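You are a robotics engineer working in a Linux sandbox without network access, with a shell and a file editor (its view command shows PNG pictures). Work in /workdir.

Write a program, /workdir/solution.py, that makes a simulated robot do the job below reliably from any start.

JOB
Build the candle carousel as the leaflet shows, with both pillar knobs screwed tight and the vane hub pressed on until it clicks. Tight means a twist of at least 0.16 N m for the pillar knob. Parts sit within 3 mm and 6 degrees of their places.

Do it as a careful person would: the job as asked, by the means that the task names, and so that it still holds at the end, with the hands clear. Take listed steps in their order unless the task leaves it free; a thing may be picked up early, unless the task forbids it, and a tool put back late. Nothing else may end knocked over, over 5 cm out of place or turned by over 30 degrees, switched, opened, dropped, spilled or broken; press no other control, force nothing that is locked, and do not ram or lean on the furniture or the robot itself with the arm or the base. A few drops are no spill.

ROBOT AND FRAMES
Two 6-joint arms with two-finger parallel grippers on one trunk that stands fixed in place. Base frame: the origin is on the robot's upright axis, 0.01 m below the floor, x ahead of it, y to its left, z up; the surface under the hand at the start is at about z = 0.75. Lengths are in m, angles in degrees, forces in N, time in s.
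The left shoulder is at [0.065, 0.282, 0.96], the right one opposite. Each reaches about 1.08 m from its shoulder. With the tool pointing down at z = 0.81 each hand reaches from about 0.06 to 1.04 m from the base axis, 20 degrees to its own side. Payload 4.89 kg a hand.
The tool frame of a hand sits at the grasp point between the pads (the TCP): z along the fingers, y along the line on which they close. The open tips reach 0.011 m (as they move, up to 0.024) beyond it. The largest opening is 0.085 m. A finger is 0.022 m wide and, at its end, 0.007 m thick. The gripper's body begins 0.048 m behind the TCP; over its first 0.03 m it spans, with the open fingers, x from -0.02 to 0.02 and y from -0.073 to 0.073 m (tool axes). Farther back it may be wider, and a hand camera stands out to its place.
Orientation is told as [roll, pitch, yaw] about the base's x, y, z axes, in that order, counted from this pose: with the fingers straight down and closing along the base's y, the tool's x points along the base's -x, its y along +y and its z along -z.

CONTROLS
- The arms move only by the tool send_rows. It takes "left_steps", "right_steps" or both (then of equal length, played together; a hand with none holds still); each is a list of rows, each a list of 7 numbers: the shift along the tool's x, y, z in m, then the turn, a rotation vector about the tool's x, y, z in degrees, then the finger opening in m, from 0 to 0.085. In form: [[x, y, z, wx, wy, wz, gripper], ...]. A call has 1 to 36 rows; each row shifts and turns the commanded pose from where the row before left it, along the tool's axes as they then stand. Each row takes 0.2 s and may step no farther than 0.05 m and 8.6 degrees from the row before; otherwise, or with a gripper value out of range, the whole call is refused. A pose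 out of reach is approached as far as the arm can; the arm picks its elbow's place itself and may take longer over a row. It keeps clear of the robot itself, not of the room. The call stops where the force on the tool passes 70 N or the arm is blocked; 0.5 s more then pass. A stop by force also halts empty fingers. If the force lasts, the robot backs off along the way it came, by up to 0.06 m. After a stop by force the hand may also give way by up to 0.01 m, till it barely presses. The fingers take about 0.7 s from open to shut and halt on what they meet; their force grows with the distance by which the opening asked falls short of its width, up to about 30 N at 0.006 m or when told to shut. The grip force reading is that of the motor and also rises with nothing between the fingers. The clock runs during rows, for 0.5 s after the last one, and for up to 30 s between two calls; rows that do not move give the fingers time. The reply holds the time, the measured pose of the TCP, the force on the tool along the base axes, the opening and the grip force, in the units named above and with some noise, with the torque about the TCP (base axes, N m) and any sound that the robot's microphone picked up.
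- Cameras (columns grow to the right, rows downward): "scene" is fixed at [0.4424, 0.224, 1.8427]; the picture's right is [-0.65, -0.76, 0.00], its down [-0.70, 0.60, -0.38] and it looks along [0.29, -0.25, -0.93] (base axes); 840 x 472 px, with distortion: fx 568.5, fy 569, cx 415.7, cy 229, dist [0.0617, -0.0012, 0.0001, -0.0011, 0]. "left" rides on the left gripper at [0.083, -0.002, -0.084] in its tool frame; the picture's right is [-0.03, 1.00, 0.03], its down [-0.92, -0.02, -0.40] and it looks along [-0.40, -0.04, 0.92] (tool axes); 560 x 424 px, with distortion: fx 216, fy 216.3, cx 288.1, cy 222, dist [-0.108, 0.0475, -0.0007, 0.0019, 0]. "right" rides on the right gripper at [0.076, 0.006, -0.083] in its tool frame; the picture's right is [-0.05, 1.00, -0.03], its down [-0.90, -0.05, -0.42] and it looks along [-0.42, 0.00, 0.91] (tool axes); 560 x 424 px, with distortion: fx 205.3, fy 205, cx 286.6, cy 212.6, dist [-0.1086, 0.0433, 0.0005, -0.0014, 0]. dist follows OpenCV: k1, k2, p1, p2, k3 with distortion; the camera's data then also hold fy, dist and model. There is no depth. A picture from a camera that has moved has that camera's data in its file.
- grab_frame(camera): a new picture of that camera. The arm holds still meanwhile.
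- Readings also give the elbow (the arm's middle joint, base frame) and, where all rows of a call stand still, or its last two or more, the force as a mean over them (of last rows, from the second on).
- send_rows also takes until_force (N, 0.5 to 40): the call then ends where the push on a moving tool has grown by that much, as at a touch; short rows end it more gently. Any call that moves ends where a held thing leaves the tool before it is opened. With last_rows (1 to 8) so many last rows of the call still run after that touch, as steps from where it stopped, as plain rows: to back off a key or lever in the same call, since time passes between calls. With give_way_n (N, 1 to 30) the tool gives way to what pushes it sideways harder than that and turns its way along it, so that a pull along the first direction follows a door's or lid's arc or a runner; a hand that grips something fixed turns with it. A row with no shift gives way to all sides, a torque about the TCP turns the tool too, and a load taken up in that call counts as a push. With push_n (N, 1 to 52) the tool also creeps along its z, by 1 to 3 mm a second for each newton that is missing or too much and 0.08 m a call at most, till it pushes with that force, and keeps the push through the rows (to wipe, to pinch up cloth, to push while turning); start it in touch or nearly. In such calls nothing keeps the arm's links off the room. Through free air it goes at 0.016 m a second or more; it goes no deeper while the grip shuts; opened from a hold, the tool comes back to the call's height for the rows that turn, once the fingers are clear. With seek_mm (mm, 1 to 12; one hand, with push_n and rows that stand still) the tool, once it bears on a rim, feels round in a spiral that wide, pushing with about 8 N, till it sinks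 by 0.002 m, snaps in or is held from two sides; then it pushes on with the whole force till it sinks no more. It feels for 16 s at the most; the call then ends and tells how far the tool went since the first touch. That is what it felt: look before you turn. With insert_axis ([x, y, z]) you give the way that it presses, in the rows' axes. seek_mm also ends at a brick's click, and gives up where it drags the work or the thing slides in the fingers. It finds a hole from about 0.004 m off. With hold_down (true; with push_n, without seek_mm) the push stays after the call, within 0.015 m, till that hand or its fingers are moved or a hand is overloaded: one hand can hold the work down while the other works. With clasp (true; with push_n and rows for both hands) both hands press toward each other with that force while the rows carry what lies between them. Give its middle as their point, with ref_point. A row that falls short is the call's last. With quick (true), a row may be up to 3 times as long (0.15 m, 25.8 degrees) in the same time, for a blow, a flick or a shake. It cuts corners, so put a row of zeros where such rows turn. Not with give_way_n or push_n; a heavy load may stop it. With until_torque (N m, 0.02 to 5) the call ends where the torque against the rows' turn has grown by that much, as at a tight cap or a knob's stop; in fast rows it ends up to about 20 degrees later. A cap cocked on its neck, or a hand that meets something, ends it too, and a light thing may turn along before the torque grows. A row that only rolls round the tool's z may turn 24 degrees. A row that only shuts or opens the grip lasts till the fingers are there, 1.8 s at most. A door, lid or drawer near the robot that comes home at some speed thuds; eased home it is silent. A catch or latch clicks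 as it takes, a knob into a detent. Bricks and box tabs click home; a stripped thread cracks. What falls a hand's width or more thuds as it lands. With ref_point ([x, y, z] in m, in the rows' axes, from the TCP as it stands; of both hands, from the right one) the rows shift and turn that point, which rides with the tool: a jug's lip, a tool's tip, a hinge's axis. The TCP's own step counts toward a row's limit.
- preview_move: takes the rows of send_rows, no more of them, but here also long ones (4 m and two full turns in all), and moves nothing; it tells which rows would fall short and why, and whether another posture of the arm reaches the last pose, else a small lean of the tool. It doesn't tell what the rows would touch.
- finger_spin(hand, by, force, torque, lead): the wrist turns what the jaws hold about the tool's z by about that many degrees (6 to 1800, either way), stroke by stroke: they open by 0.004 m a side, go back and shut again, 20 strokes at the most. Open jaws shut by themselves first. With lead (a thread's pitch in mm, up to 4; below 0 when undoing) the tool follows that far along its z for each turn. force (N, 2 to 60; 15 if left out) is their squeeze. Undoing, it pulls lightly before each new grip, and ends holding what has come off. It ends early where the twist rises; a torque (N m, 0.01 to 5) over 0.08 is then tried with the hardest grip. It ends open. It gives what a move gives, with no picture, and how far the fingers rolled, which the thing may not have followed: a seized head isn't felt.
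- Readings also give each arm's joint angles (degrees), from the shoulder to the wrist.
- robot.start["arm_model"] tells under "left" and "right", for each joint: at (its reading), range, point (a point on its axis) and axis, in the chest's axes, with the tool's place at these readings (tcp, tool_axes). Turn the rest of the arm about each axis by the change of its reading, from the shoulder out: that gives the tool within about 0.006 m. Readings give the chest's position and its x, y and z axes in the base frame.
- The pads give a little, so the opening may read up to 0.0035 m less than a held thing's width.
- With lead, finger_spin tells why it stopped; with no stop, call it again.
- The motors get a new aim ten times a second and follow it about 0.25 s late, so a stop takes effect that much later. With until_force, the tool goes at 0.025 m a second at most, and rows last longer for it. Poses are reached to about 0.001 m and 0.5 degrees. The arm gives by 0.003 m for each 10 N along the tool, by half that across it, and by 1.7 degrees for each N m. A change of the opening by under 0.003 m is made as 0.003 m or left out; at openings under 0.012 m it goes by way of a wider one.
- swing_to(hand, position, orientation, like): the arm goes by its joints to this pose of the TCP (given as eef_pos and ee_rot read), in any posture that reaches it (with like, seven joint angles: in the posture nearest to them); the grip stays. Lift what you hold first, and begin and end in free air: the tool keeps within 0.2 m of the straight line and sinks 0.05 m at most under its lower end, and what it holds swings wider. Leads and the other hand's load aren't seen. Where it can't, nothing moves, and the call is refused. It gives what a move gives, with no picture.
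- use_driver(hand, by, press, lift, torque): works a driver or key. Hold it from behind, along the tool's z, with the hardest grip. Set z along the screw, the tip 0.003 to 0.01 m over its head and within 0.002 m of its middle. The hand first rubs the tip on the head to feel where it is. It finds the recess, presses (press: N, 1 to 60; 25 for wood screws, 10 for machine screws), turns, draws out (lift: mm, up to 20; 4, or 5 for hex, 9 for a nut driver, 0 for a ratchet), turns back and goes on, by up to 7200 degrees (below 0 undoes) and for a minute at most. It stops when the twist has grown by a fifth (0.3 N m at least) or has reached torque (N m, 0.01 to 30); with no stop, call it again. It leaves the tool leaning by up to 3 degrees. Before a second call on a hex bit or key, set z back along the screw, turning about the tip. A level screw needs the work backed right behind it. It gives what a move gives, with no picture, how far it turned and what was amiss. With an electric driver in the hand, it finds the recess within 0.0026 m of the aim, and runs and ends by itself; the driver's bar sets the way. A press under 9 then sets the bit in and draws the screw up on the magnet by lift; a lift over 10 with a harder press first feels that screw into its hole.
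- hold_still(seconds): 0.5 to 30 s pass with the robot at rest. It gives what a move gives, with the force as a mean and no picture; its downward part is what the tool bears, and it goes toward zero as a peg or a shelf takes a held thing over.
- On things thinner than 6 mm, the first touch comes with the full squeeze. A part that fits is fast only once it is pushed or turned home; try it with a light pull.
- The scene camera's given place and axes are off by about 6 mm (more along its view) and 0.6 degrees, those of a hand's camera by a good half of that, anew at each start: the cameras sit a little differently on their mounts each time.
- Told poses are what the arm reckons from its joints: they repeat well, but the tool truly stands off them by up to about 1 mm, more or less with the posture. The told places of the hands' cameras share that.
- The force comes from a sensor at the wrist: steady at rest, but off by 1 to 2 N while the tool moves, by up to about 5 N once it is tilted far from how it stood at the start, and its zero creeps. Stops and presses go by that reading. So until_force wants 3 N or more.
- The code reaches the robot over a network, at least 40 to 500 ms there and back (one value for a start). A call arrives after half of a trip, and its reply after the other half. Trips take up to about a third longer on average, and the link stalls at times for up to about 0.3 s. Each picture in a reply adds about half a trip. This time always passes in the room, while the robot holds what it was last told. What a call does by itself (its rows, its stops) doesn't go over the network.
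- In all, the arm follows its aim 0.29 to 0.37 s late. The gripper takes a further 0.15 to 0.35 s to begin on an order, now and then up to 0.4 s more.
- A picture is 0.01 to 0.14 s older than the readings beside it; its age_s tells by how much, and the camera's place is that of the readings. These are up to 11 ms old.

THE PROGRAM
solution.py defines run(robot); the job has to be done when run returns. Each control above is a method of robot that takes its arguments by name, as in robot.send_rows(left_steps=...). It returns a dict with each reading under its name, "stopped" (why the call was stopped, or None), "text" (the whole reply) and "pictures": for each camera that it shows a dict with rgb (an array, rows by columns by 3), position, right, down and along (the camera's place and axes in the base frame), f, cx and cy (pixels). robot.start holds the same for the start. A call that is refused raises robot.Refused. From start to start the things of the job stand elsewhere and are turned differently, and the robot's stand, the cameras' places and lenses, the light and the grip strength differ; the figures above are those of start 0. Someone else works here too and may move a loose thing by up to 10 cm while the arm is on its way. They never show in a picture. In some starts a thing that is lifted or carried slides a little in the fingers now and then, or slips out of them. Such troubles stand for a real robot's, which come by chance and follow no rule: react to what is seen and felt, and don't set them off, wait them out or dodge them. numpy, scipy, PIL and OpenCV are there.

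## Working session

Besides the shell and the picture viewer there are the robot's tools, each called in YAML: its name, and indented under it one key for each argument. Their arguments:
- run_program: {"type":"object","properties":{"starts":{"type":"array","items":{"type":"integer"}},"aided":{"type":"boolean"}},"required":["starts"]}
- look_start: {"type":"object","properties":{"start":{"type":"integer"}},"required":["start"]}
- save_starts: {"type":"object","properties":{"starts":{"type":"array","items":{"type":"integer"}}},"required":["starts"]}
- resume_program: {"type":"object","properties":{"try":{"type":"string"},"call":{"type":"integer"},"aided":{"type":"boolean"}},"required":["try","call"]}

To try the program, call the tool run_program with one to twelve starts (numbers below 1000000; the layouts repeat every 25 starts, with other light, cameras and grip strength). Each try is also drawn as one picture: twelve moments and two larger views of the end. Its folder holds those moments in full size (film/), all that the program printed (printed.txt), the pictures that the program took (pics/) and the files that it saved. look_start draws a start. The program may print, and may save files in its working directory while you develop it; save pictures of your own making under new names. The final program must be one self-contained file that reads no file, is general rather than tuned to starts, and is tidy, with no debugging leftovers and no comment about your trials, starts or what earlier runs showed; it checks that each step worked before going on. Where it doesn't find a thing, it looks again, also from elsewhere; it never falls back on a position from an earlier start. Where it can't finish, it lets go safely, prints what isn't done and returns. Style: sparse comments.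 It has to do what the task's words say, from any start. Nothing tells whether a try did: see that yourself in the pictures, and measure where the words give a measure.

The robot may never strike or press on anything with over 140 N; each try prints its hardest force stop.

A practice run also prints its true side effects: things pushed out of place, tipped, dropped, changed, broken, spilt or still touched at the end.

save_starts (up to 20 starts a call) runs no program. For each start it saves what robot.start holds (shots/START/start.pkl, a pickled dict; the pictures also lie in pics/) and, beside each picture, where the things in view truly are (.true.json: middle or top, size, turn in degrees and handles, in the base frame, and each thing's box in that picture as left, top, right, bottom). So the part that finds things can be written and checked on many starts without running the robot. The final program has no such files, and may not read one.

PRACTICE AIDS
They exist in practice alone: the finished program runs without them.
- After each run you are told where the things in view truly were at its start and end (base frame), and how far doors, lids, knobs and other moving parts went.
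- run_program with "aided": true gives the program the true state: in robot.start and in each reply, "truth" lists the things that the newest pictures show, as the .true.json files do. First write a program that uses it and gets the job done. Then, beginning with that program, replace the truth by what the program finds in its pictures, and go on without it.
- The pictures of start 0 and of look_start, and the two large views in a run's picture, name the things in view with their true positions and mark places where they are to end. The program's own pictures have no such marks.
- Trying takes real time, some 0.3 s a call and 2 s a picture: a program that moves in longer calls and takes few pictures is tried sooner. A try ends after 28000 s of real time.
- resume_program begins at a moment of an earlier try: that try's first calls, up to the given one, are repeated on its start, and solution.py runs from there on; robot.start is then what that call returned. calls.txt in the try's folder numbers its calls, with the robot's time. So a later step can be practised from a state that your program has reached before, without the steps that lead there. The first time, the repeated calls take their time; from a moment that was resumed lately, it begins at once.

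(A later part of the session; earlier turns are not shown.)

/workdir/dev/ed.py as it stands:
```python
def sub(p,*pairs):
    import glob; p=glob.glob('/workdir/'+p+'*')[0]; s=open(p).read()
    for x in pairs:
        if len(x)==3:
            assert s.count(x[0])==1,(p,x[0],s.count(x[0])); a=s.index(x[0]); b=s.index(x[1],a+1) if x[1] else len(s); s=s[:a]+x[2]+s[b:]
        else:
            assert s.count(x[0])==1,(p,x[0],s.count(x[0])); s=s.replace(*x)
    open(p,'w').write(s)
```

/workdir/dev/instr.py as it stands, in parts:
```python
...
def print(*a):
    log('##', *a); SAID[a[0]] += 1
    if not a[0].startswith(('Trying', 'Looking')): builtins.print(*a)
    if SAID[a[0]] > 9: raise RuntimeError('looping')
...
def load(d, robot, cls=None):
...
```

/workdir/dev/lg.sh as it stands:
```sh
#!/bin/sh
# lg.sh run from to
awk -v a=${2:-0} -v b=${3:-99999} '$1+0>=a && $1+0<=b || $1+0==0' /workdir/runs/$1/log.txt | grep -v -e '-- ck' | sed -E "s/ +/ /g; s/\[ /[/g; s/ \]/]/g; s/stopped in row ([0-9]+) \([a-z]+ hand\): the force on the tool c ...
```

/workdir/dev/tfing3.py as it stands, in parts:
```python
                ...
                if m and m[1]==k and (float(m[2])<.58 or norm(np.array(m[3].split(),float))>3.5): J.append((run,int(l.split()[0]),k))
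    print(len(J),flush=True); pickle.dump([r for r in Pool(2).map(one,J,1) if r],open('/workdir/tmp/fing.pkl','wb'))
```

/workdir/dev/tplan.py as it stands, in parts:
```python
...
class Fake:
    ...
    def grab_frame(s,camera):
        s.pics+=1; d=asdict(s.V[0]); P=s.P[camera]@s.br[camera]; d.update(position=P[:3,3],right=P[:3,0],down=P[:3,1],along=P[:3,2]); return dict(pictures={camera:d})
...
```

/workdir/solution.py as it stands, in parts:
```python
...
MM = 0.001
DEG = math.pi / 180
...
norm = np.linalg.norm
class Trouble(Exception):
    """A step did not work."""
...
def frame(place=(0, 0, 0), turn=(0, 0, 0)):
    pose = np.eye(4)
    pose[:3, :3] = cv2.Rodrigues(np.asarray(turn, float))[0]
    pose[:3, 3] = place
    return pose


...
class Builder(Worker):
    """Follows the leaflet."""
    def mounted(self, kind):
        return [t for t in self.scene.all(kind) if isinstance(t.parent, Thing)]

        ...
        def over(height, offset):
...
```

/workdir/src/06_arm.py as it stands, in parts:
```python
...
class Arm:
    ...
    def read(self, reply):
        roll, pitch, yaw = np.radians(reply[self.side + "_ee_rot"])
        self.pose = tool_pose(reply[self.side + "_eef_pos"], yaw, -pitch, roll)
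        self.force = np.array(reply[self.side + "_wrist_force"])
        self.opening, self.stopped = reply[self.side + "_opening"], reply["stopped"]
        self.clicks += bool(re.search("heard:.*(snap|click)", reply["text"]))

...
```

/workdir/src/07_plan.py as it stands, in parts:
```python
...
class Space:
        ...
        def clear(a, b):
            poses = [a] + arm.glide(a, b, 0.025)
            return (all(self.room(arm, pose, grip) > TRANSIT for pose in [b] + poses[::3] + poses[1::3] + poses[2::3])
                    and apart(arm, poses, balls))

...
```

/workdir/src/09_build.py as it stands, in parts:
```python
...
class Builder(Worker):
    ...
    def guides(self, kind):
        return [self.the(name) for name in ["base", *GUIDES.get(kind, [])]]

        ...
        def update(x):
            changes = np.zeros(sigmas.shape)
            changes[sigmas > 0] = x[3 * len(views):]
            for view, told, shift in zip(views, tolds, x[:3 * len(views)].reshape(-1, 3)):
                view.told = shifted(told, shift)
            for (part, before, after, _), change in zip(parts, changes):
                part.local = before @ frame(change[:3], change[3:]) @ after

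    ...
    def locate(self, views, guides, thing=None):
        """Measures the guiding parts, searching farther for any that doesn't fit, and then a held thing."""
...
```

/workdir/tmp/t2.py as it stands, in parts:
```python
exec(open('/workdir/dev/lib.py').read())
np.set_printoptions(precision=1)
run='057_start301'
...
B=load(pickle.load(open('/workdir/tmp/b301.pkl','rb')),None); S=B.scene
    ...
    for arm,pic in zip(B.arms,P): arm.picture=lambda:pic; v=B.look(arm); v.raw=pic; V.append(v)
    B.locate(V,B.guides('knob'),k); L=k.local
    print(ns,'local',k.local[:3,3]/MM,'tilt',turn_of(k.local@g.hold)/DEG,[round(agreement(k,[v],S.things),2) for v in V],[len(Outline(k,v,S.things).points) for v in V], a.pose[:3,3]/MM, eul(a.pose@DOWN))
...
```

```bash
cd /workdir; cat > tmp/t3.py <<'EOF'
import pickle,math,numpy as np
np.set_printoptions(precision=0,suppress=True)
def f(r): return f"s{r['score']:.2f} l{r['like']:.2f}({r['likes'][0]:.1f},{r['likes'][1]:.1f}) e{r['err']:.1f} d{r['d']} r{r['r']}".replace('. ',' ').replace('.]',']').replace('  ',' ')
c=lambda r:.08*math.log(1+r['slip']/2.5)-r['score']
def show(job,R):
    near=min((r for r in R if not r['far']),key=c); far=min((r for r in R if r['far']),key=c,default=None)
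    if far: print(job[0][:3]+job[0][-3:],*job[1:],'NEAR',f(near),'FAR'+'*'*int(c(far)<c(near)),f(far))
if __name__=='__main__':
    for job,R in pickle.load(open('tmp/fing.pkl','rb')): show(job,R)
EOF
python3 tmp/t3.py; python3 - <<'EOF'
import sys; sys.path.insert(0,'/workdir/tmp'); import t3
s=open('/workdir/dev/tfing3.py').read(); exec(s[:s.index('def one')]); REC=[]
s=open('/workdir/tmp/t2.py').read(); s=s[s.index('np.set_print'):].replace("B.locate(V,B.guides('knob'),k)","REC.clear(); B.locate(V,B.guides('knob'),k); [r.update(err=0) for r in REC]; t3.show(('057301',ns[0],'knob'),REC)"); exec(s)
EOF
```

```text
044109 396 pillar NEAR s0.55 l0.33(0.4,0.2) e0.6 d[-0 0 0] r[ 0 0 -0] FAR s0.55 l0.31(0.3,0.3) e2.8 d[ 1 0 -2] r[-0 2 -0]
044115 263 tree NEAR s0.35 l0.59(0.6,0.0) e2.3 d[-1 -1 0] r[-0 1 0] FAR* s0.69 l0.82(0.8,0.0) e1.5 d[-1 -1 -1] r[-8 0 0]
044115 269 tree NEAR s0.45 l0.64(0.6,0.0) e1.2 d[-0 -1 -1] r[-0 -0 0] FAR* s0.69 l0.81(0.8,0.0) e1.4 d[ 0 -0 -1] r[-8 1 1]
044115 381 pillar NEAR s0.27 l0.00(0.0,0.0) e27.5 d[0 0 0] r[-0 -2 -0] FAR* s0.68 l0.15(0.2,0.0) e0.8 d[10 0 26] r[0 4 0]
044115 384 pillar NEAR s0.47 l0.12(0.2,0.0) e14.1 d[ 1 -0 1] r[-0 8 -0] FAR* s0.68 l0.17(0.3,0.0) e1.4 d[ 3 -0 15] r[ 0 11 0]
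044119 266 tree NEAR s0.42 l0.77(0.8,0.4) e1.1 d[-0 0 1] r[0 1 0] FAR* s0.70 l0.76(0.8,0.4) e1.2 d[0 0 0] r[5 1 0]
044119 269 tree NEAR s0.39 l0.71(0.7,0.0) e1.6 d[-2 0 1] r[0 2 0] FAR* s0.67 l0.75(0.8,0.2) e0.7 d[-1 0 -0] r[ 5 2 -0]
045120 332 tree NEAR s0.56 l0.84(0.9,0.7) e1.3 d[-1 1 1] r[ 0 -0 -0] FAR s0.56 l0.85(0.9,0.7) e1.3 d[-1 1 1] r[ 0 -0 0]
045120 406 pillar NEAR s0.31 l0.09(0.1,0.0) e29.1 d[ 1 -0 -1] r[ 0 4 -0] FAR* s0.77 l0.34(0.2,0.8) e1.5 d[-10 -1 25] r[ 1 -6 0]
045120 411 pillar NEAR s0.32 l0.10(0.1,0.0) e29.6 d[ 0 -0 0] r[ 0 -0 -0] FAR* s0.77 l0.26(0.1,0.8) e3.0 d[-13 -1 24] r[ 2 -11 -0]
045120 428 pillar NEAR s0.33 l0.07(0.1,0.1) e27.3 d[ 1 -1 2] r[ 0 1 -0] FAR* s0.69 l0.23(0.1,0.7) e2.1 d[-15 -1 22] r[ 1 -13 -0]
045121 265 tree NEAR s0.56 l0.72(0.7,0.6) e1.8 d[-1 0 -0] r[-0 0 -0] FAR* s0.57 l0.72(0.7,0.6) e1.8 d[-1 1 -0] r[-0 0 0]
045121 307 tree NEAR s0.54 l0.62(0.8,0.2) e1.8 d[-2 -0 1] r[0 3 0] FAR* s0.57 l0.60(0.8,0.2) e2.5 d[-3 -0 1] r[1 2 0]
045121 347 snowman NEAR s0.55 l0.08(0.1,0.0) e1.9 d[-1 1 0] r[ 1 1 -0] FAR s0.57 l0.09(0.1,0.0) e1.8 d[-1 0 0] r[ 2 1 -0]
045121 353 snowman NEAR s0.57 l0.07(0.1,0.0) e1.9 d[ 0 1 -0] r[ 0 0 -0] FAR s0.57 l0.07(0.1,0.0) e1.9 d[-0 0 -0] r[ 0 0 -0]
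045121 565 knob NEAR s0.61 l0.71(0.7,0.0) e99.0 d[-0 0 -0] r[-0 4 0] FAR* s0.64 l0.71(0.7,0.0) e99.0 d[ 0 0 -0] r[1 6 0]
045122 178 tealight NEAR s0.32 l0.59(0.6,0.0) e2.7 d[-0 -0 -7] r[ 0 -0 -0] FAR* s0.75 l0.54(0.6,0.3) e0.7 d[-6 0 -8] r[ 1 47 0]
045122 184 tealight NEAR s0.46 l0.50(0.5,0.0) e8.5 d[ 0 -0 6] r[ 0 0 -0] FAR* s0.69 l0.59(0.6,0.5) e0.9 d[-1 0 -3] r[ 0 48 0]
048132 308 snowman NEAR s0.57 l0.28(0.3,0.1) e0.6 d[-0 0 -1] r[ 0 -0 -0] FAR s0.57 l0.29(0.3,0.2) e0.6 d[-0 0 -1] r[ 0 -1 0]
049145 301 tree NEAR s0.57 l0.87(0.9,0.8) e0.9 d[0 1 0] r[ 0 -0 -0] FAR* s0.57 l0.87(0.9,0.8) e0.9 d[0 1 0] r[ 0 -0 0]
049146 396 pillar NEAR s0.63 l0.07(0.2,0.0) e3.4 d[-5 1 -1] r[ 0 -2 -0] FAR* s0.65 l0.39(0.5,0.0) e1.3 d[-8 1 -0] r[0 1 0]
049149 373 pillar NEAR s0.25 l0.32(0.4,0.3) e26.5 d[ 1 -0 1] r[-0 -3 -0] FAR* s0.68 l0.13(0.2,0.0) e1.5 d[13 0 25] r[0 6 0]
051215 748 vane NEAR s0.56 l0.72(0.7,0.8) e1.5 d[1 0 0] r[-0 1 0] FAR s0.57 l0.72(0.7,0.8) e1.5 d[1 0 0] r[-1 1 0]
051218 435 snowman NEAR s0.57 l0.17(0.2,0.0) e1.4 d[-1 -0 0] r[ 0 2 -0] FAR s0.55 l0.17(0.2,0.0) e1.2 d[-1 -0 1] r[ 0 3 -0]
053228 396 pillar NEAR s0.33 l0.22(0.2,0.1) e9.3 d[0 0 4] r[ 0 -0 0] FAR* s0.77 l0.31(0.3,0.5) e1.4 d[-7 -0 -2] r[ 1 -3 0]
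054233 722 vane NEAR s0.59 l0.77(0.8,0.8) e0.7 d[ 0 1 -1] r[0 1 1] FAR s0.61 l0.77(0.8,0.8) e0.5 d[ 0 1 -1] r[1 1 1]
055239 330 tree NEAR s0.56 l0.77(0.9,0.3) e2.3 d[ 0 -1 -1] r[0 2 0] FAR s0.56 l0.77(0.9,0.4) e2.2 d[ 0 -1 -1] r[ 0 2 -0]
055239 336 tree NEAR s0.55 l0.76(0.9,0.4) e1.4 d[-0 -0 0] r[-0 1 0] FAR* s0.55 l0.75(0.9,0.4) e1.3 d[-0 -0 0] r[-0 1 -0]
055245 291 tree NEAR s0.35 l0.70(0.7,0.0) e3.7 d[ 1 -0 1] r[-0 4 0] FAR* s0.71 l0.69(0.7,0.0) e1.7 d[ 3 0 -1] r[ 8 0 -0]
056247 245 tree NEAR s0.58 l0.77(0.8,0.7) e1.2 d[0 0 0] r[ 0 -1 0] FAR s0.57 l0.78(0.8,0.6) e1.1 d[0 0 0] r[ 0 -2 -0]
056247 509 knob NEAR s0.54 l0.46(0.5,0.0) e99.0 d[ 0 0 -1] r[-0 -0 -0] FAR s0.57 l0.46(0.5,0.0) e99.0 d[ 0 0 -1] r[-0 4 -0]
056247 610 vane NEAR s0.49 l0.51(0.5,0.1) e1.9 d[-2 0 1] r[-0 1 -0] FAR s0.56 l0.50(0.5,0.0) e2.0 d[-2 0 1] r[-3 1 -0]
056247 613 vane NEAR s0.48 l0.51(0.5,0.2) e1.8 d[0 0 0] r[-0 0 0] FAR s0.58 l0.51(0.5,0.1) e2.3 d[-0 0 0] r[-4 1 -0]
056247 726 vane NEAR s0.52 l0.73(0.7,0.5) e2.8 d[-1 0 -2] r[-0 -1 -0] FAR* s0.56 l0.74(0.7,0.4) e1.9 d[-1 1 -3] r[1 1 1]
056247 731 vane NEAR s0.55 l0.78(0.8,0.8) e2.7 d[-0 0 1] r[-0 -1 0] FAR s0.56 l0.78(0.8,0.6) e1.4 d[-0 1 -1] r[ 2 -1 0]
056250 589 hub NEAR s0.62 l0.70(0.7,0.7) e99.0 d[ 0 0 10] r[-1 -2 1] FAR* s0.65 l0.72(0.7,0.7) e99.0 d[-0 0 10] r[ 0 -1 1]
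(541, 542) local [-0.2  0.4 26.8] tilt [-0.  -0.1  0. ] [np.float64(0.58), np.float64(0.66)] [40, 26] [ 884.9 -206.9  936.7] [-0.1  0.5  3.3]
  nominal [ 0.  0. 26.] [np.float64(0.49), np.float64(0.59)]
057301 544 knob NEAR s0.48 l0.63(0.6,0.7) e0.0 d[0.3 0.2 0 ] r[-0 0 -0] FAR* s0.71 l0.76(0.8,0.0) e0.0 d[-4.8 1.5 6.9] r[-4.8 -1.9 -0 ]
(544, 545) local [-5.1  2.6 32.9] tilt [-4.8 -1.9 -0. ] [np.float64(0.75), np.float64(0.59)] [48, 24] [ 886.6 -206.9  924.2] [ 0.1 -0.   3.6]
  nominal [ 0.  0. 26.] [np.float64(0.37), np.float64(0.31)]
```

```bash
cd /workdir; python3 - <<'EOF'
import sys; sys.path.insert(0,'dev')
from ed import sub
sub('src/09',('''        def over(height, offset):
''','''        def over(height, offset):
            if thing.kind == "knob" and norm(thing.local[:2, 3]) > 2.5 * MM:
                arm.misses = 2
                raise Trouble("the knob is too far off the wrist's axis to be spun")
'''))
EOF
cat > dev/x9.py <<'EOF'

_f = Builder.find_in_fingers; FAKED = []
def _g(s, views, thing):
    _f(s, views, thing)
    if thing.kind == 'knob':
        FAKED.append(1)
        if len(FAKED) == 2: thing.local = frame((-.005, .002, .007), X * -4.8 * DEG) @ thing.local
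Builder.find_in_fingers = _g
_t = Builder.to_do
Builder.to_do = lambda s: (_ for _ in ()).throw(RuntimeError('enough')) if len(s.mounted('knob')) else _t(s)
EOF
cat src/*.py dev/instr.py dev/x9.py > solution.py; grep -m1 "PICK knob" runs/056_start248/log.txt; python3 dev/lint.py
```

```text
440 745s PICK knob right [ 701.  -195.9  740.4] tool [ 0.   0.  14.9] cost 0.9 final 
unused def run
2183 lines
```

resume_program:
  try: "056_start248"
  call: 440
  aided: true

```text
start 248: the program ran to its end; ended at 1009 s after 68 calls; force stops 0; side effects: none; picture: runs/061_start248/film.png
truly, at the start (base frame, m): carousel base middle [0.879, -0.092, 0.818], turned -36.0 degrees; turntable middle [0.629, -0.455, 0.819], turned -99.0 degrees; snowman middle [0.579, -0.389, 0.77], turned -166.0 degrees; fir tree middle [0.705, -0.135, 0.77], turned -141.0 degrees; fir tree middle [0.971, -0.455, 0.77], turned -54.0 degrees; pillar middle [0.878, -0.301, 0.808], turned -130.0 degrees; pillar middle [0.841, -0.378, 0.808], turned -94.0 degrees; crossbar middle [0.649, -0.051, 0.746], turned -97.0 degrees; vane middle [0.795, 0.389, 0.747], turned 163.0 degrees; vane middle [0.657, 0.083, 0.747], turned 169.0 degrees; vane middle [0.733, 0.176, 0.763], turned 75.0 degrees; vane middle [0.965, 0.249, 0.747], turned 155.0 degrees; vane middle [0.918, 0.2, 0.761], turned 16.0 degrees; vane middle [1.062, 0.122, 0.747], turned -91.0 degrees; cream tealight middle [0.595, -0.282, 0.748], turned 165.0 degrees; cream tealight middle [0.625, -0.182, 0.748], turned 97.0 degrees
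truly, at the end (base frame, m): carousel base middle [0.857, -0.122, 0.818], turned -73.0 degrees; turntable middle [0.857, -0.122, 0.841], turned 160.0 degrees; snowman middle [0.831, -0.126, 0.822], turned -141.0 degrees; fir tree middle [0.867, -0.097, 0.822], turned 94.0 degrees; fir tree middle [0.875, -0.142, 0.822], turned 75.0 degrees; pillar middle [0.836, -0.051, 0.818], turned -111.0 degrees; pillar middle [0.879, -0.192, 0.818], turned -33.0 degrees; crossbar middle [0.857, -0.121, 0.88], turned 107.0 degrees; vane middle [0.795, 0.389, 0.747], turned 163.0 degrees; vane middle [0.657, 0.083, 0.747], turned 169.0 degrees; vane middle [0.733, 0.176, 0.763], turned 75.0 degrees; vane middle [0.965, 0.249, 0.747], turned 155.0 degrees; vane middle [0.918, 0.2, 0.761], turned 16.0 degrees; vane middle [1.062, 0.122, 0.747], turned -91.0 degrees; cream tealight middle [0.894, -0.056, 0.77], turned 92.0 degrees; cream tealight middle [0.822, -0.189, 0.77], turned 113.0 degrees
RuntimeError: enough
the knob is too far off the wrist's axis to be spun x1;
```

```bash
cd /workdir; sh dev/lg.sh $(ls runs | tail -1) | grep -v trim | sed -E 's/base .* knob/knob/' | cut -c1-150 | head -32
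```

```text
440 resume /workdir/runs/056_start248/ck/440.pkl .0003464101615137894
440 PICK knob right [701 -195.9 740.4] tool [0 0 14.9] cost .9 final 
444 confirm knob True .85 moved [.2 .5 0] -
447 confirm knob True .83 moved [.2 -.1 0] -
451 opening 25.2 force 33.1
452 MOUNT knob tool [0 .1 1.5]
452 carry knob minx-edge 123 ends 123 top 174 legs 3
457 m2 knob .73 d[.3 .1 .3] r[0 .2 0] -
463 m2 knob .34 d[-5.2 4.3 6.9] r[-4.8 .1 0] -
464 ## Trying again: the knob is too far off the wrist's axis to be spun.
464 SET knob [679 -130.8 740.5]
464 carry knob minx-edge 82 ends 100 top 247 legs 3
468 release at [679.5 -130.8 -1.3] F [.9 .2 -.1] g25.2 34.0
471 confirm knob True .86 moved [-2.9 -5.3 0] -
471 PICK knob right [676.1 -136 740.5] tool [0 0 15] cost .9 final 
474 confirm knob True .88 moved [0 0 0] -
477 confirm knob True .83 moved [-.2 -.1 0] -
483 opening 25.2 force 33.6
484 MOUNT knob tool [0 .3 16.6]
484 carry knob minx-edge 78 ends 96 top 259 legs 3
490 m2 knob .73 d[.2 .3 1] r[0 .1 0] -
496 m2 knob .78 d[.3 .1 -.6] r[0 -.1 0] -
502 fing r F [0 .2 -.1] g38.0 z913.3 
503 fing r F [.2 .1 .6] g37.7 z911.0 
504 fing r F [-.3 -.6 .5] g37.7 z910.1 the twist at the wrist rose to the torque asked for 
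504 release at [877.9 -192.5 144.2] F [-.3 -.6 .5] g37.7 .1
508 m2 knob .81 d[.2 .6 .7] r[-.3 .8 -.1] -
508 Traceback (most recent call last):
 File "solution.py", line 2320, in run
 try: run_(R_)
 ~~~~^^^^
 File "solution.py", line 2178, in run
```

```bash
cd /workdir; cat > dev/x8.py <<'EOF'


def run(robot):
    S = robot.start; print(S['t'], S['right_eef_pos'], S['right_ee_rot'], S['right_wrist_force'], S['stopped'], [l for l in S['text'].split('\n') if 'heard' in l])
    for k in range(4):
        for c in ('scene', 'right'):
            T = robot.grab_frame(camera=c)['truth']; T = T.get('things', T) if isinstance(T, dict) else T
        print([(x['centre'], x['tilt']) for x in T if 'turntable' in x['name']])
        robot.hold_still(seconds=0.5 + k)
EOF
cat src/*.py dev/x8.py > solution.py; awk '$1>=172 && $1<=190' runs/057_start312/calls.txt | tr '\n' ';'
```

```text
172 312.5 s send_rows;173 314.2 s send_rows;174 316.4 s send_rows;175 316.6 s grab_frame;176 317.0 s grab_frame;177 319.0 s send_rows;178 320.7 s send_rows;179 323.5 s send_rows;180 324.6 s send_rows;181 324.9 s grab_frame;182 326.2 s send_rows;183 327.6 s send_rows;184 329.5 s send_rows;185 330.7 s send_rows;186 331.8 s send_rows;187 332.1 s grab_frame;188 333.4 s send_rows;189 337.0 s send_rows;190 337.2 s grab_frame;
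```

resume_program:
  try: "057_start303"
  call: 209
  aided: true

```text
start 303: the program ran to its end; ended at 327 s after 12 calls; force stops 0; side effects: none; picture: runs/062_start303/film.png
truly, at the start (base frame, m): carousel base middle [0.868, 0.055, 0.813], turned -99.0 degrees; turntable middle [0.995, -0.383, 0.814], turned -154.0 degrees; snowman middle [0.849, -0.38, 0.765], turned -89.0 degrees; fir tree middle [0.779, -0.145, 0.765], turned 62.0 degrees; fir tree middle [0.881, -0.258, 0.765], turned 108.0 degrees; pillar middle [0.943, -0.132, 0.803], turned -75.0 degrees; pillar middle [0.941, -0.181, 0.803], turned -157.0 degrees; crossbar middle [0.704, -0.022, 0.741], turned -78.0 degrees; vane middle [0.692, 0.318, 0.757], turned -7.0 degrees; vane middle [0.684, 0.246, 0.757], turned -7.0 degrees; vane middle [0.676, 0.175, 0.757], turned -7.0 degrees; vane middle [0.897, 0.376, 0.741], turned -103.0 degrees; vane middle [0.983, 0.239, 0.741], turned -122.0 degrees; vane middle [0.681, 0.421, 0.741], turned -160.0 degrees; cream tealight middle [0.661, 0.093, 0.743], turned -98.0 degrees; cream tealight middle [0.695, -0.174, 0.743], turned -73.0 degrees
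truly, at the end (base frame, m): carousel base middle [0.801, 0.002, 0.813], turned -76.0 degrees; turntable middle [1.043, -0.388, 0.756], turned -154.0 degrees; snowman middle [0.849, -0.38, 0.765], turned -89.0 degrees; fir tree middle [0.779, -0.145, 0.765], turned 62.0 degrees; fir tree middle [0.881, -0.258, 0.765], turned 108.0 degrees; pillar middle [0.943, -0.132, 0.803], turned -75.0 degrees; pillar middle [0.941, -0.181, 0.803], turned -157.0 degrees; crossbar middle [0.711, -0.108, 0.741], turned -60.0 degrees; vane middle [0.692, 0.318, 0.757], turned -7.0 degrees; vane middle [0.684, 0.246, 0.757], turned -7.0 degrees; vane middle [0.676, 0.175, 0.757], turned -7.0 degrees; vane middle [0.897, 0.376, 0.741], turned -103.0 degrees; vane middle [0.983, 0.239, 0.741], turned -122.0 degrees; vane middle [0.681, 0.421, 0.741], turned -160.0 degrees; cream tealight middle [0.762, -0.063, 0.765], turned -129.0 degrees; cream tealight middle [0.84, 0.067, 0.765], turned -73.0 degrees
315.1 [0.9805, -0.3814, 0.9457] [0.1, -11.8, -4.4] [-0.6, -0.7, -0.8] None []
[([1.099, -0.341, 0.802], 29)]
[([1.103, -0.34, 0.801], 29)]
[([1.07, -0.395, 0.756], 0)]
[([1.067, -0.385, 0.756], 0)]
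```

```bash
cd /workdir; cat src/*.py > solution.py; cp solution.py bak/solution_v3.py; python3 dev/lint.py
```

```text
unused def run
2183 lines
```

run_program:
  starts: [400,401,402,403,404,405]

```text
start 400: the program ran to its end; ended at 1704 s after 843 calls; force stops 0; side effects: none; picture: runs/063_start400/film.png
truly, at the start (base frame, m): carousel base middle [0.814, 0.0, 0.813], turned -112.0 degrees; turntable middle [0.871, -0.291, 0.826], turned -156.0 degrees; snowman middle [0.79, -0.451, 0.765], turned 172.0 degrees; fir tree middle [0.803, -0.23, 0.765], turned -24.0 degrees; fir tree middle [0.745, -0.362, 0.765], turned -88.0 degrees; pillar middle [0.913, -0.175, 0.803], turned 172.0 degrees; pillar middle [0.904, -0.233, 0.803], turned -43.0 degrees; crossbar middle [0.686, 0.061, 0.741], turned -101.0 degrees; vane middle [0.753, 0.45, 0.742], turned -86.0 degrees; vane middle [0.651, 0.302, 0.746], turned -105.0 degrees; vane middle [0.762, 0.176, 0.742], turned -90.0 degrees; vane middle [0.893, 0.326, 0.757], turned 0.0 degrees; vane middle [0.972, 0.23, 0.742], turned -41.0 degrees; vane middle [0.93, 0.143, 0.742], turned -3.0 degrees; cream tealight middle [0.7, -0.485, 0.743], turned -44.0 degrees; cream tealight middle [1.027, -0.339, 0.743], turned -135.0 degrees
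truly, at the end (base frame, m): carousel base middle [0.804, -0.006, 0.813], turned -58.0 degrees; turntable middle [0.804, -0.006, 0.836], turned 22.0 degrees; snowman middle [0.782, -0.021, 0.817], turned -141.0 degrees; fir tree middle [0.821, 0.015, 0.817], turned 176.0 degrees; fir tree middle [0.815, -0.031, 0.817], turned 26.0 degrees; pillar middle [0.765, 0.057, 0.813], turned -156.0 degrees; pillar middle [0.843, -0.068, 0.813], turned 3.0 degrees; crossbar middle [0.804, -0.006, 0.875], turned 122.0 degrees; vane middle [0.821, -0.072, 0.916], turned -76.0 degrees; vane middle [0.741, 0.011, 0.918], turned 164.0 degrees; vane middle [0.869, -0.025, 0.916], turned -16.0 degrees; vane middle [0.757, -0.053, 0.917], turned -136.0 degrees; vane middle [0.853, 0.039, 0.917], turned 44.0 degrees; vane middle [0.789, 0.058, 0.918], turned 104.0 degrees; cream tealight middle [0.821, 0.068, 0.765], turned 18.0 degrees; cream tealight middle [0.877, -0.023, 0.765], turned 123.0 degrees
The carousel is built.

start 401: the program ran to its end; ended at 1829 s after 872 calls; force stops 0; side effects: none; picture: runs/063_start401/film.png
truly, at the start (base frame, m): carousel base middle [0.923, -0.109, 0.814], turned 94.0 degrees; turntable middle [0.967, -0.541, 0.827], turned -46.0 degrees; snowman middle [0.969, -0.285, 0.766], turned -66.0 degrees; fir tree middle [0.648, -0.119, 0.766], turned 30.0 degrees; fir tree middle [0.927, -0.287, 0.766], turned -176.0 degrees; pillar middle [0.916, -0.383, 0.804], turned -89.0 degrees; pillar middle [0.91, -0.429, 0.804], turned 34.0 degrees; crossbar middle [0.732, -0.08, 0.742], turned 86.0 degrees; vane middle [0.7, 0.304, 0.743], turned 56.0 degrees; vane middle [0.624, 0.091, 0.743], turned 80.0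 degrees; vane middle [0.72, 0.112, 0.743], turned 82.0 degrees; vane middle [0.818, 0.317, 0.743], turned 28.0 degrees; vane middle [0.817, 0.111, 0.758], turned -18.0 degrees; vane middle [0.795, 0.042, 0.758], turned -18.0 degrees; cream tealight middle [0.691, -0.551, 0.744], turned -20.0 degrees; cream tealight middle [0.681, -0.375, 0.744], turned -118.0 degrees
truly, at the end (base frame, m): carousel base middle [0.864, -0.136, 0.814], turned 108.0 degrees; turntable middle [0.864, -0.136, 0.837], turned 75.0 degrees; snowman middle [0.846, -0.155, 0.818], turned -50.0 degrees; fir tree middle [0.857, -0.109, 0.818], turned -58.0 degrees; pillar middle [0.841, -0.066, 0.814], turned -64.0 degrees; pillar middle [0.888, -0.206, 0.814], turned 97.0 degrees; crossbar middle [0.864, -0.136, 0.876], turned 108.0 degrees; vane middle [0.827, -0.08, 0.917], turned 124.0 degrees; vane middle [0.902, -0.19, 0.919], turned -56.0 degrees; vane middle [0.835, -0.195, 0.919], turned -116.0 degrees; vane middle [0.798, -0.14, 0.918], turned -176.0 degrees; vane middle [0.893, -0.075, 0.917], turned 64.0 degrees; vane middle [0.931, -0.13, 0.918], turned 4.0 degrees; cream tealight middle [0.898, -0.069, 0.766], turned 58.0 degrees; cream tealight middle [0.83, -0.204, 0.766], turned -51.0 degrees; cream tealight middle [0.931, -0.17, 0.766], turned -111.0 degrees
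Trying again: the turntable slipped out of the fingers.
Looking for the turntable.
Trying again: the snowman could not be lined up.
Trying again: the crossbar slipped out of the fingers.
Looking for the crossbar.
Looking for the vane.
The carousel is built.

start 402: the program ran to its end; ended at 1654 s after 846 calls; force stops 0; side effects: none; picture: runs/063_start402/film.png
truly, at the start (base frame, m): carousel base middle [0.891, -0.053, 0.825], turned -64.0 degrees; turntable middle [1.067, -0.399, 0.826], turned 69.0 degrees; snowman middle [0.901, -0.377, 0.777], turned -177.0 degrees; fir tree middle [0.899, -0.261, 0.777], turned 158.0 degrees; fir tree middle [0.753, -0.358, 0.777], turned -54.0 degrees; pillar middle [1.011, -0.234, 0.815], turned -152.0 degrees; pillar middle [1.019, -0.295, 0.815], turned -46.0 degrees; crossbar middle [0.72, -0.005, 0.753], turned -62.0 degrees; vane middle [0.763, 0.379, 0.754], turned -79.0 degrees; vane middle [0.811, 0.231, 0.754], turned 105.0 degrees; vane middle [0.853, 0.408, 0.754], turned 39.0 degrees; vane middle [0.907, 0.269, 0.769], turned 17.0 degrees; vane middle [0.928, 0.2, 0.769], turned 16.0 degrees; vane middle [0.948, 0.131, 0.769], turned 17.0 degrees; cream tealight middle [0.692, -0.548, 0.755], turned -98.0 degrees; cream tealight middle [0.767, -0.456, 0.755], turned 19.0 degrees
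truly, at the end (base frame, m): carousel base middle [0.802, -0.009, 0.825], turned -65.0 degrees; turntable middle [0.802, -0.009, 0.848], turned 61.0 degrees; snowman middle [0.825, -0.022, 0.829], turned -26.0 degrees; fir tree middle [0.779, -0.022, 0.829], turned 173.0 degrees; fir tree middle [0.802, 0.018, 0.83], turned -144.0 degrees; pillar middle [0.771, 0.058, 0.825], turned -126.0 degrees; pillar middle [0.834, -0.075, 0.825], turned 25.0 degrees; crossbar middle [0.802, -0.009, 0.887], turned -65.0 degrees; vane middle [0.866, -0.029, 0.929], turned -16.0 degrees; vane middle [0.818, -0.075, 0.929], turned -76.0 degrees; vane middle [0.755, -0.056, 0.929], turned -136.0 degrees; vane middle [0.851, 0.036, 0.93], turned 44.0 degrees; vane middle [0.739, 0.009, 0.93], turned 164.0 degrees; vane middle [0.787, 0.055, 0.93], turned 104.0 degrees; cream tealight middle [0.827, 0.062, 0.777], turned -26.0 degrees; cream tealight middle [0.777, -0.08, 0.777], turned 88.0 degrees
Trying again: something has been moved.
Looking for the knob.
Trying again: the left arm did not arrive.
The carousel is built.

start 403: the program ran to its end; ended at 1927 s after 955 calls; force stops 0; side effects: none; picture: runs/063_start403/film.png
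truly, at the start (base frame, m): carousel base middle [0.868, 0.055, 0.826], turned -99.0 degrees; turntable middle [0.995, -0.383, 0.827], turned -154.0 degrees; snowman middle [0.849, -0.38, 0.778], turned -89.0 degrees; fir tree middle [0.779, -0.145, 0.778], turned 62.0 degrees; fir tree middle [0.881, -0.258, 0.778], turned 108.0 degrees; pillar middle [0.943, -0.132, 0.816], turned -75.0 degrees; pillar middle [0.941, -0.181, 0.816], turned -157.0 degrees; crossbar middle [0.704, -0.022, 0.754], turned -78.0 degrees; vane middle [0.692, 0.318, 0.77], turned -7.0 degrees; vane middle [0.684, 0.246, 0.77], turned -7.0 degrees; vane middle [0.676, 0.175, 0.77], turned -7.0 degrees; vane middle [0.897, 0.376, 0.755], turned -103.0 degrees; vane middle [0.983, 0.239, 0.755], turned -122.0 degrees; vane middle [0.681, 0.421, 0.755], turned -160.0 degrees; cream tealight middle [0.661, 0.093, 0.756], turned -98.0 degrees; cream tealight middle [0.695, -0.174, 0.756], turned -73.0 degrees
truly, at the end (base frame, m): carousel base middle [0.8, -0.013, 0.826], turned -70.0 degrees; turntable middle [0.799, -0.013, 0.849], turned 164.0 degrees; snowman middle [0.774, -0.019, 0.83], turned -75.0 degrees; fir tree middle [0.807, 0.013, 0.83], turned -104.0 degrees; fir tree middle [0.819, -0.032, 0.83], turned -120.0 degrees; pillar middle [0.825, -0.082, 0.826], turned 88.0 degrees; pillar middle [0.774, 0.057, 0.826], turned -137.0 degrees; crossbar middle [0.8, -0.012, 0.888], turned -70.0 degrees; vane middle [0.865, -0.024, 0.93], turned -9.0 degrees; vane middle [0.757, -0.065, 0.929], turned -129.0 degrees; vane middle [0.775, 0.049, 0.93], turned 111.0 degrees; vane middle [0.733, -0.003, 0.93], turned 171.0 degrees; vane middle [0.841, 0.038, 0.931], turned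 51.0 degrees; vane middle [0.823, -0.076, 0.93], turned -69.0 degrees; cream tealight middle [0.768, -0.081, 0.778], turned -122.0 degrees; cream tealight middle [0.832, 0.056, 0.778], turned -83.0 degrees
Trying again: the tealight slipped out of the fingers.
Looking for the tealight.
Trying again: the knob is too far off the wrist's axis to be spun.
Looking for the vane.
The carousel is built.

start 404: the program ran to its end; ended at 1608 s after 836 calls; force stops 0; side effects: none; picture: runs/063_start404/film.png
truly, at the start (base frame, m): carousel base middle [0.751, 0.225, 0.81], turned -63.0 degrees; turntable middle [0.899, -0.082, 0.823], turned -102.0 degrees; snowman middle [1.029, -0.049, 0.762], turned 7.0 degrees; fir tree middle [0.753, 0.048, 0.762], turned 153.0 degrees; fir tree middle [0.936, 0.224, 0.762], turned -89.0 degrees; pillar middle [0.899, 0.07, 0.8], turned 172.0 degrees; pillar middle [0.912, 0.027, 0.8], turned 64.0 degrees; crossbar middle [0.566, 0.226, 0.738], turned -72.0 degrees; vane middle [0.541, 0.614, 0.739], turned 142.0 degrees; vane middle [0.579, 0.441, 0.754], turned 9.0 degrees; vane middle [0.657, 0.387, 0.739], turned 34.0 degrees; vane middle [0.797, 0.616, 0.739], turned 108.0 degrees; vane middle [0.744, 0.509, 0.754], turned 23.0 degrees; vane middle [0.885, 0.439, 0.739], turned -33.0 degrees; cream tealight middle [0.697, -0.15, 0.74], turned 29.0 degrees; cream tealight middle [0.816, -0.079, 0.74], turned 60.0 degrees
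truly, at the end (base frame, m): carousel base middle [0.653, 0.182, 0.81], turned -41.0 degrees; turntable middle [0.653, 0.183, 0.833], turned -152.0 degrees; snowman middle [0.639, 0.16, 0.814], turned 35.0 degrees; fir tree middle [0.64, 0.206, 0.814], turned 92.0 degrees; fir tree middle [0.679, 0.182, 0.815], turned 58.0 degrees; pillar middle [0.596, 0.23, 0.81], turned -138.0 degrees; pillar middle [0.708, 0.134, 0.81], turned 116.0 degrees; crossbar middle [0.652, 0.182, 0.872], turned -40.0 degrees; vane middle [0.586, 0.178, 0.914], turned -175.0 degrees; vane middle [0.624, 0.123, 0.915], turned -115.0 degrees; vane middle [0.718, 0.189, 0.915], turned 5.0 degrees; vane middle [0.69, 0.129, 0.915], turned -55.0 degrees; vane middle [0.681, 0.243, 0.914], turned 65.0 degrees; vane middle [0.614, 0.238, 0.914], turned 125.0 degrees; cream tealight middle [0.647, 0.257, 0.762], turned 49.0 degrees; cream tealight middle [0.728, 0.188, 0.762], turned -132.0 degrees
Trying again: something has been moved.
Looking for the hub.
The carousel is built.

start 405: the program ran to its end; ended at 3384 s after 1472 calls; force stops 0; side effects: none; picture: runs/063_start405/film.png
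truly, at the start (base frame, m): carousel base middle [0.82, 0.018, 0.823], turned -87.0 degrees; turntable middle [0.873, -0.384, 0.824], turned 23.0 degrees; snowman middle [0.962, 0.022, 0.775], turned -172.0 degrees; fir tree middle [0.982, -0.08, 0.775], turned 160.0 degrees; fir tree middle [0.686, -0.364, 0.775], turned 82.0 degrees; pillar middle [0.963, -0.161, 0.813], turned 129.0 degrees; pillar middle [0.926, -0.224, 0.813], turned -69.0 degrees; crossbar middle [0.644, 0.063, 0.751], turned 97.0 degrees; vane middle [0.717, 0.411, 0.752], turned 81.0 degrees; vane middle [0.619, 0.385, 0.754], turned -161.0 degrees; vane middle [0.598, 0.217, 0.752], turned 85.0 degrees; vane middle [0.996, 0.401, 0.752], turned -81.0 degrees; vane middle [0.849, 0.278, 0.767], turned 14.0 degrees; vane middle [0.866, 0.208, 0.767], turned 14.0 degrees; cream tealight middle [0.717, -0.271, 0.753], turned 46.0 degrees; cream tealight middle [0.807, -0.254, 0.753], turned 180.0 degrees
truly, at the end (base frame, m): carousel base middle [0.797, 0.002, 0.823], turned -58.0 degrees; turntable middle [0.797, 0.002, 0.846], turned -83.0 degrees; snowman middle [0.771, -0.002, 0.827], turned -120.0 degrees; fir tree middle [0.808, 0.027, 0.827], turned 78.0 degrees; fir tree middle [0.814, -0.02, 0.827], turned -136.0 degrees; pillar middle [0.836, -0.061, 0.823], turned -155.0 degrees; pillar middle [0.757, 0.064, 0.823], turned -95.0 degrees; crossbar middle [0.797, 0.002, 0.885], turned 122.0 degrees; vane middle [0.855, 0.037, 0.927], turned 30.0 degrees; vane middle [0.739, 0.036, 0.927], turned 150.0 degrees; vane middle [0.74, -0.031, 0.928], turned -150.0 degrees; vane middle [0.798, -0.064, 0.928], turned -90.0 degrees; vane middle [0.855, -0.03, 0.927], turned -30.0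 degrees; vane middle [0.797, 0.069, 0.927], turned 90.0 degrees; cream tealight middle [0.814, 0.075, 0.775], turned 124.0 degrees; cream tealight middle [0.723, 0.018, 0.775], turned -178.0 degrees
Trying again: something has been moved.
Looking for the snowman.
Trying again: the crossbar does not go in.
Trying again: the crossbar does not go in.
Trying again: the crossbar does not go in.
Trying again: the crossbar does not go in.
Trying again: the crossbar does not go in.
Trying again: the crossbar does not go in.
Trying again: the crossbar does not go in.
Trying again: the crossbar does not go in.
Trying again: the crossbar does not go in.
Trying again: the crossbar does not go in.
Trying again: the crossbar slipped out of the fingers.
Looking for the crossbar.
The carousel is built.
```

```bash
cd /workdir && cat src/*.py | cmp - solution.py && echo same; ls runs | tail -12; wc -l solution.py; python3 dev/lint.py
```

```text
same
057_start317
058_start303
059_start303
060_start301
061_start248
062_start303
063_start400
063_start401
063_start402
063_start403
063_start404
063_start405
2182 solution.py
unused def run
2183 lines
```

```bash
cd /workdir && ls runs/063_start405 runs/063_start405/film; cat runs/063_start405/printed.txt | head -50; wc -l runs/063_start405/calls.txt
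```

```text
runs/063_start405:
calls.txt
film
film.png
pics
printed.txt
solution.py

runs/063_start405/film:
00_0s.png
01_96s.png
02_154s.png
03_306s.png
04_606s.png
05_835s.png
06_1159s.png
07_1428s.png
08_1953s.png
09_2727s.png
10_3023s.png
11_3384s.png
Trying again: something has been moved.
Looking for the snowman.
Trying again: the crossbar does not go in.
Trying again: the crossbar does not go in.
Trying again: the crossbar does not go in.
Trying again: the crossbar does not go in.
Trying again: the crossbar does not go in.
Trying again: the crossbar does not go in.
Trying again: the crossbar does not go in.
Trying again: the crossbar does not go in.
Trying again: the crossbar does not go in.
Trying again: the crossbar does not go in.
Trying again: the crossbar slipped out of the fingers.
Looking for the crossbar.
The carousel is built.
1472 runs/063_start405/calls.txt
```

```bash
cd /workdir && grep -n "def \|^class " src/09_build.py src/08_work.py
```

```text
src/09_build.py:33:class Builder(Worker):
src/09_build.py:36:    def mounted(self, kind):
src/09_build.py:39:    def to_do(self):
src/09_build.py:42:    def build(self):
src/09_build.py:61:    def withdraw(self):
src/09_build.py:75:    def inspect(self):
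src/09_build.py:82:    def base_is_handy(self, pose=None, spare=0.0):
src/09_build.py:90:    def shift_base(self):
src/09_build.py:108:    def sites(self, base):
src/09_build.py:129:    def free_seats(self, kind):
src/09_build.py:137:    def strays(self):
src/09_build.py:142:    def seat_under(self, thing):
src/09_build.py:147:    def mounting(self, thing, start, limit=math.inf):
src/09_build.py:151:    def advance(self, kind):
src/09_build.py:179:    def delivery(self, arm, goals, rise):
src/09_build.py:188:    def turning(self, thing, start, limit=math.inf):
src/09_build.py:201:    def stage(self, thing, onward=False, depth=0):
src/09_build.py:223:    def make_room(self, thing, depth):
src/09_build.py:234:    def turn_rotor(self, rotor, angle):
src/09_build.py:251:    def watch(self, arm, point, then):
src/09_build.py:266:        def awkwardness(pose, sight):
src/09_build.py:286:    def guides(self, kind):
src/09_build.py:289:    def riders(self, rotor):
src/09_build.py:292:    def play(self, part):
src/09_build.py:295:    def measure(self, views, guides, thing=None, reaches=COARSE):
src/09_build.py:305:        def update(x):
src/09_build.py:319:    def locate(self, views, guides, thing=None):
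src/09_build.py:346:    def find_in_fingers(self, views, thing):
src/09_build.py:353:        def fit(origin, x=0, z=0, turn=0, play=usual, reaches=FINE):
src/09_build.py:370:    def mount(self, arm, goal):
src/09_build.py:382:        def target():
src/09_build.py:385:        def spindle():
src/09_build.py:406:    def take_over(self, thing, seat, views):
src/09_build.py:418:    def check(self, thing, views):
src/09_build.py:437:    def engage(self, cameras, guides, target, entry, end=0.0, aside=0):
src/09_build.py:443:        def over(height, offset):
src/09_build.py:455:        def left():
src/09_build.py:480:    def press_home(self, arm):
src/09_build.py:491:    def tighten(self, arm):
src/09_build.py:504:def run(robot):
src/08_work.py:14:class Worker:
src/08_work.py:17:    def __init__(self, robot):
src/08_work.py:23:    def start_afresh(self):
src/08_work.py:28:    def other(self, arm):
src/08_work.py:31:    def the(self, kind):
src/08_work.py:34:    def space(self, *without):
src/08_work.py:37:    def holder(self):
src/08_work.py:40:    def go(self, arm, stops):
src/08_work.py:49:    def drive(self, arm, legs, grip=None):
src/08_work.py:56:    def travel(self, arm, goal, then=(), grip=None):
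src/08_work.py:70:    def look(self, arm):
src/08_work.py:75:    def audit(self, view):
src/08_work.py:87:    def confirm(self, thing, views):
src/08_work.py:98:    def photograph(self, turn=0.0):
src/08_work.py:114:    def survey(self):
src/08_work.py:139:    def feel_table(self):
src/08_work.py:152:    def peer(self, point, views, count):
src/08_work.py:173:    def find_lost(self, seats):
src/08_work.py:194:    def pick(self, move):
src/08_work.py:231:    def lift(self, arm, empty):
src/08_work.py:247:    def release(self, arm):
src/08_work.py:255:    def set_down(self, arm, goal):
src/08_work.py:271:    def spots(self, thing, space):
src/08_work.py:291:    def blockers(self, thing):
src/08_work.py:306:    def shift_rack(self, rack, thing, ignored):
```

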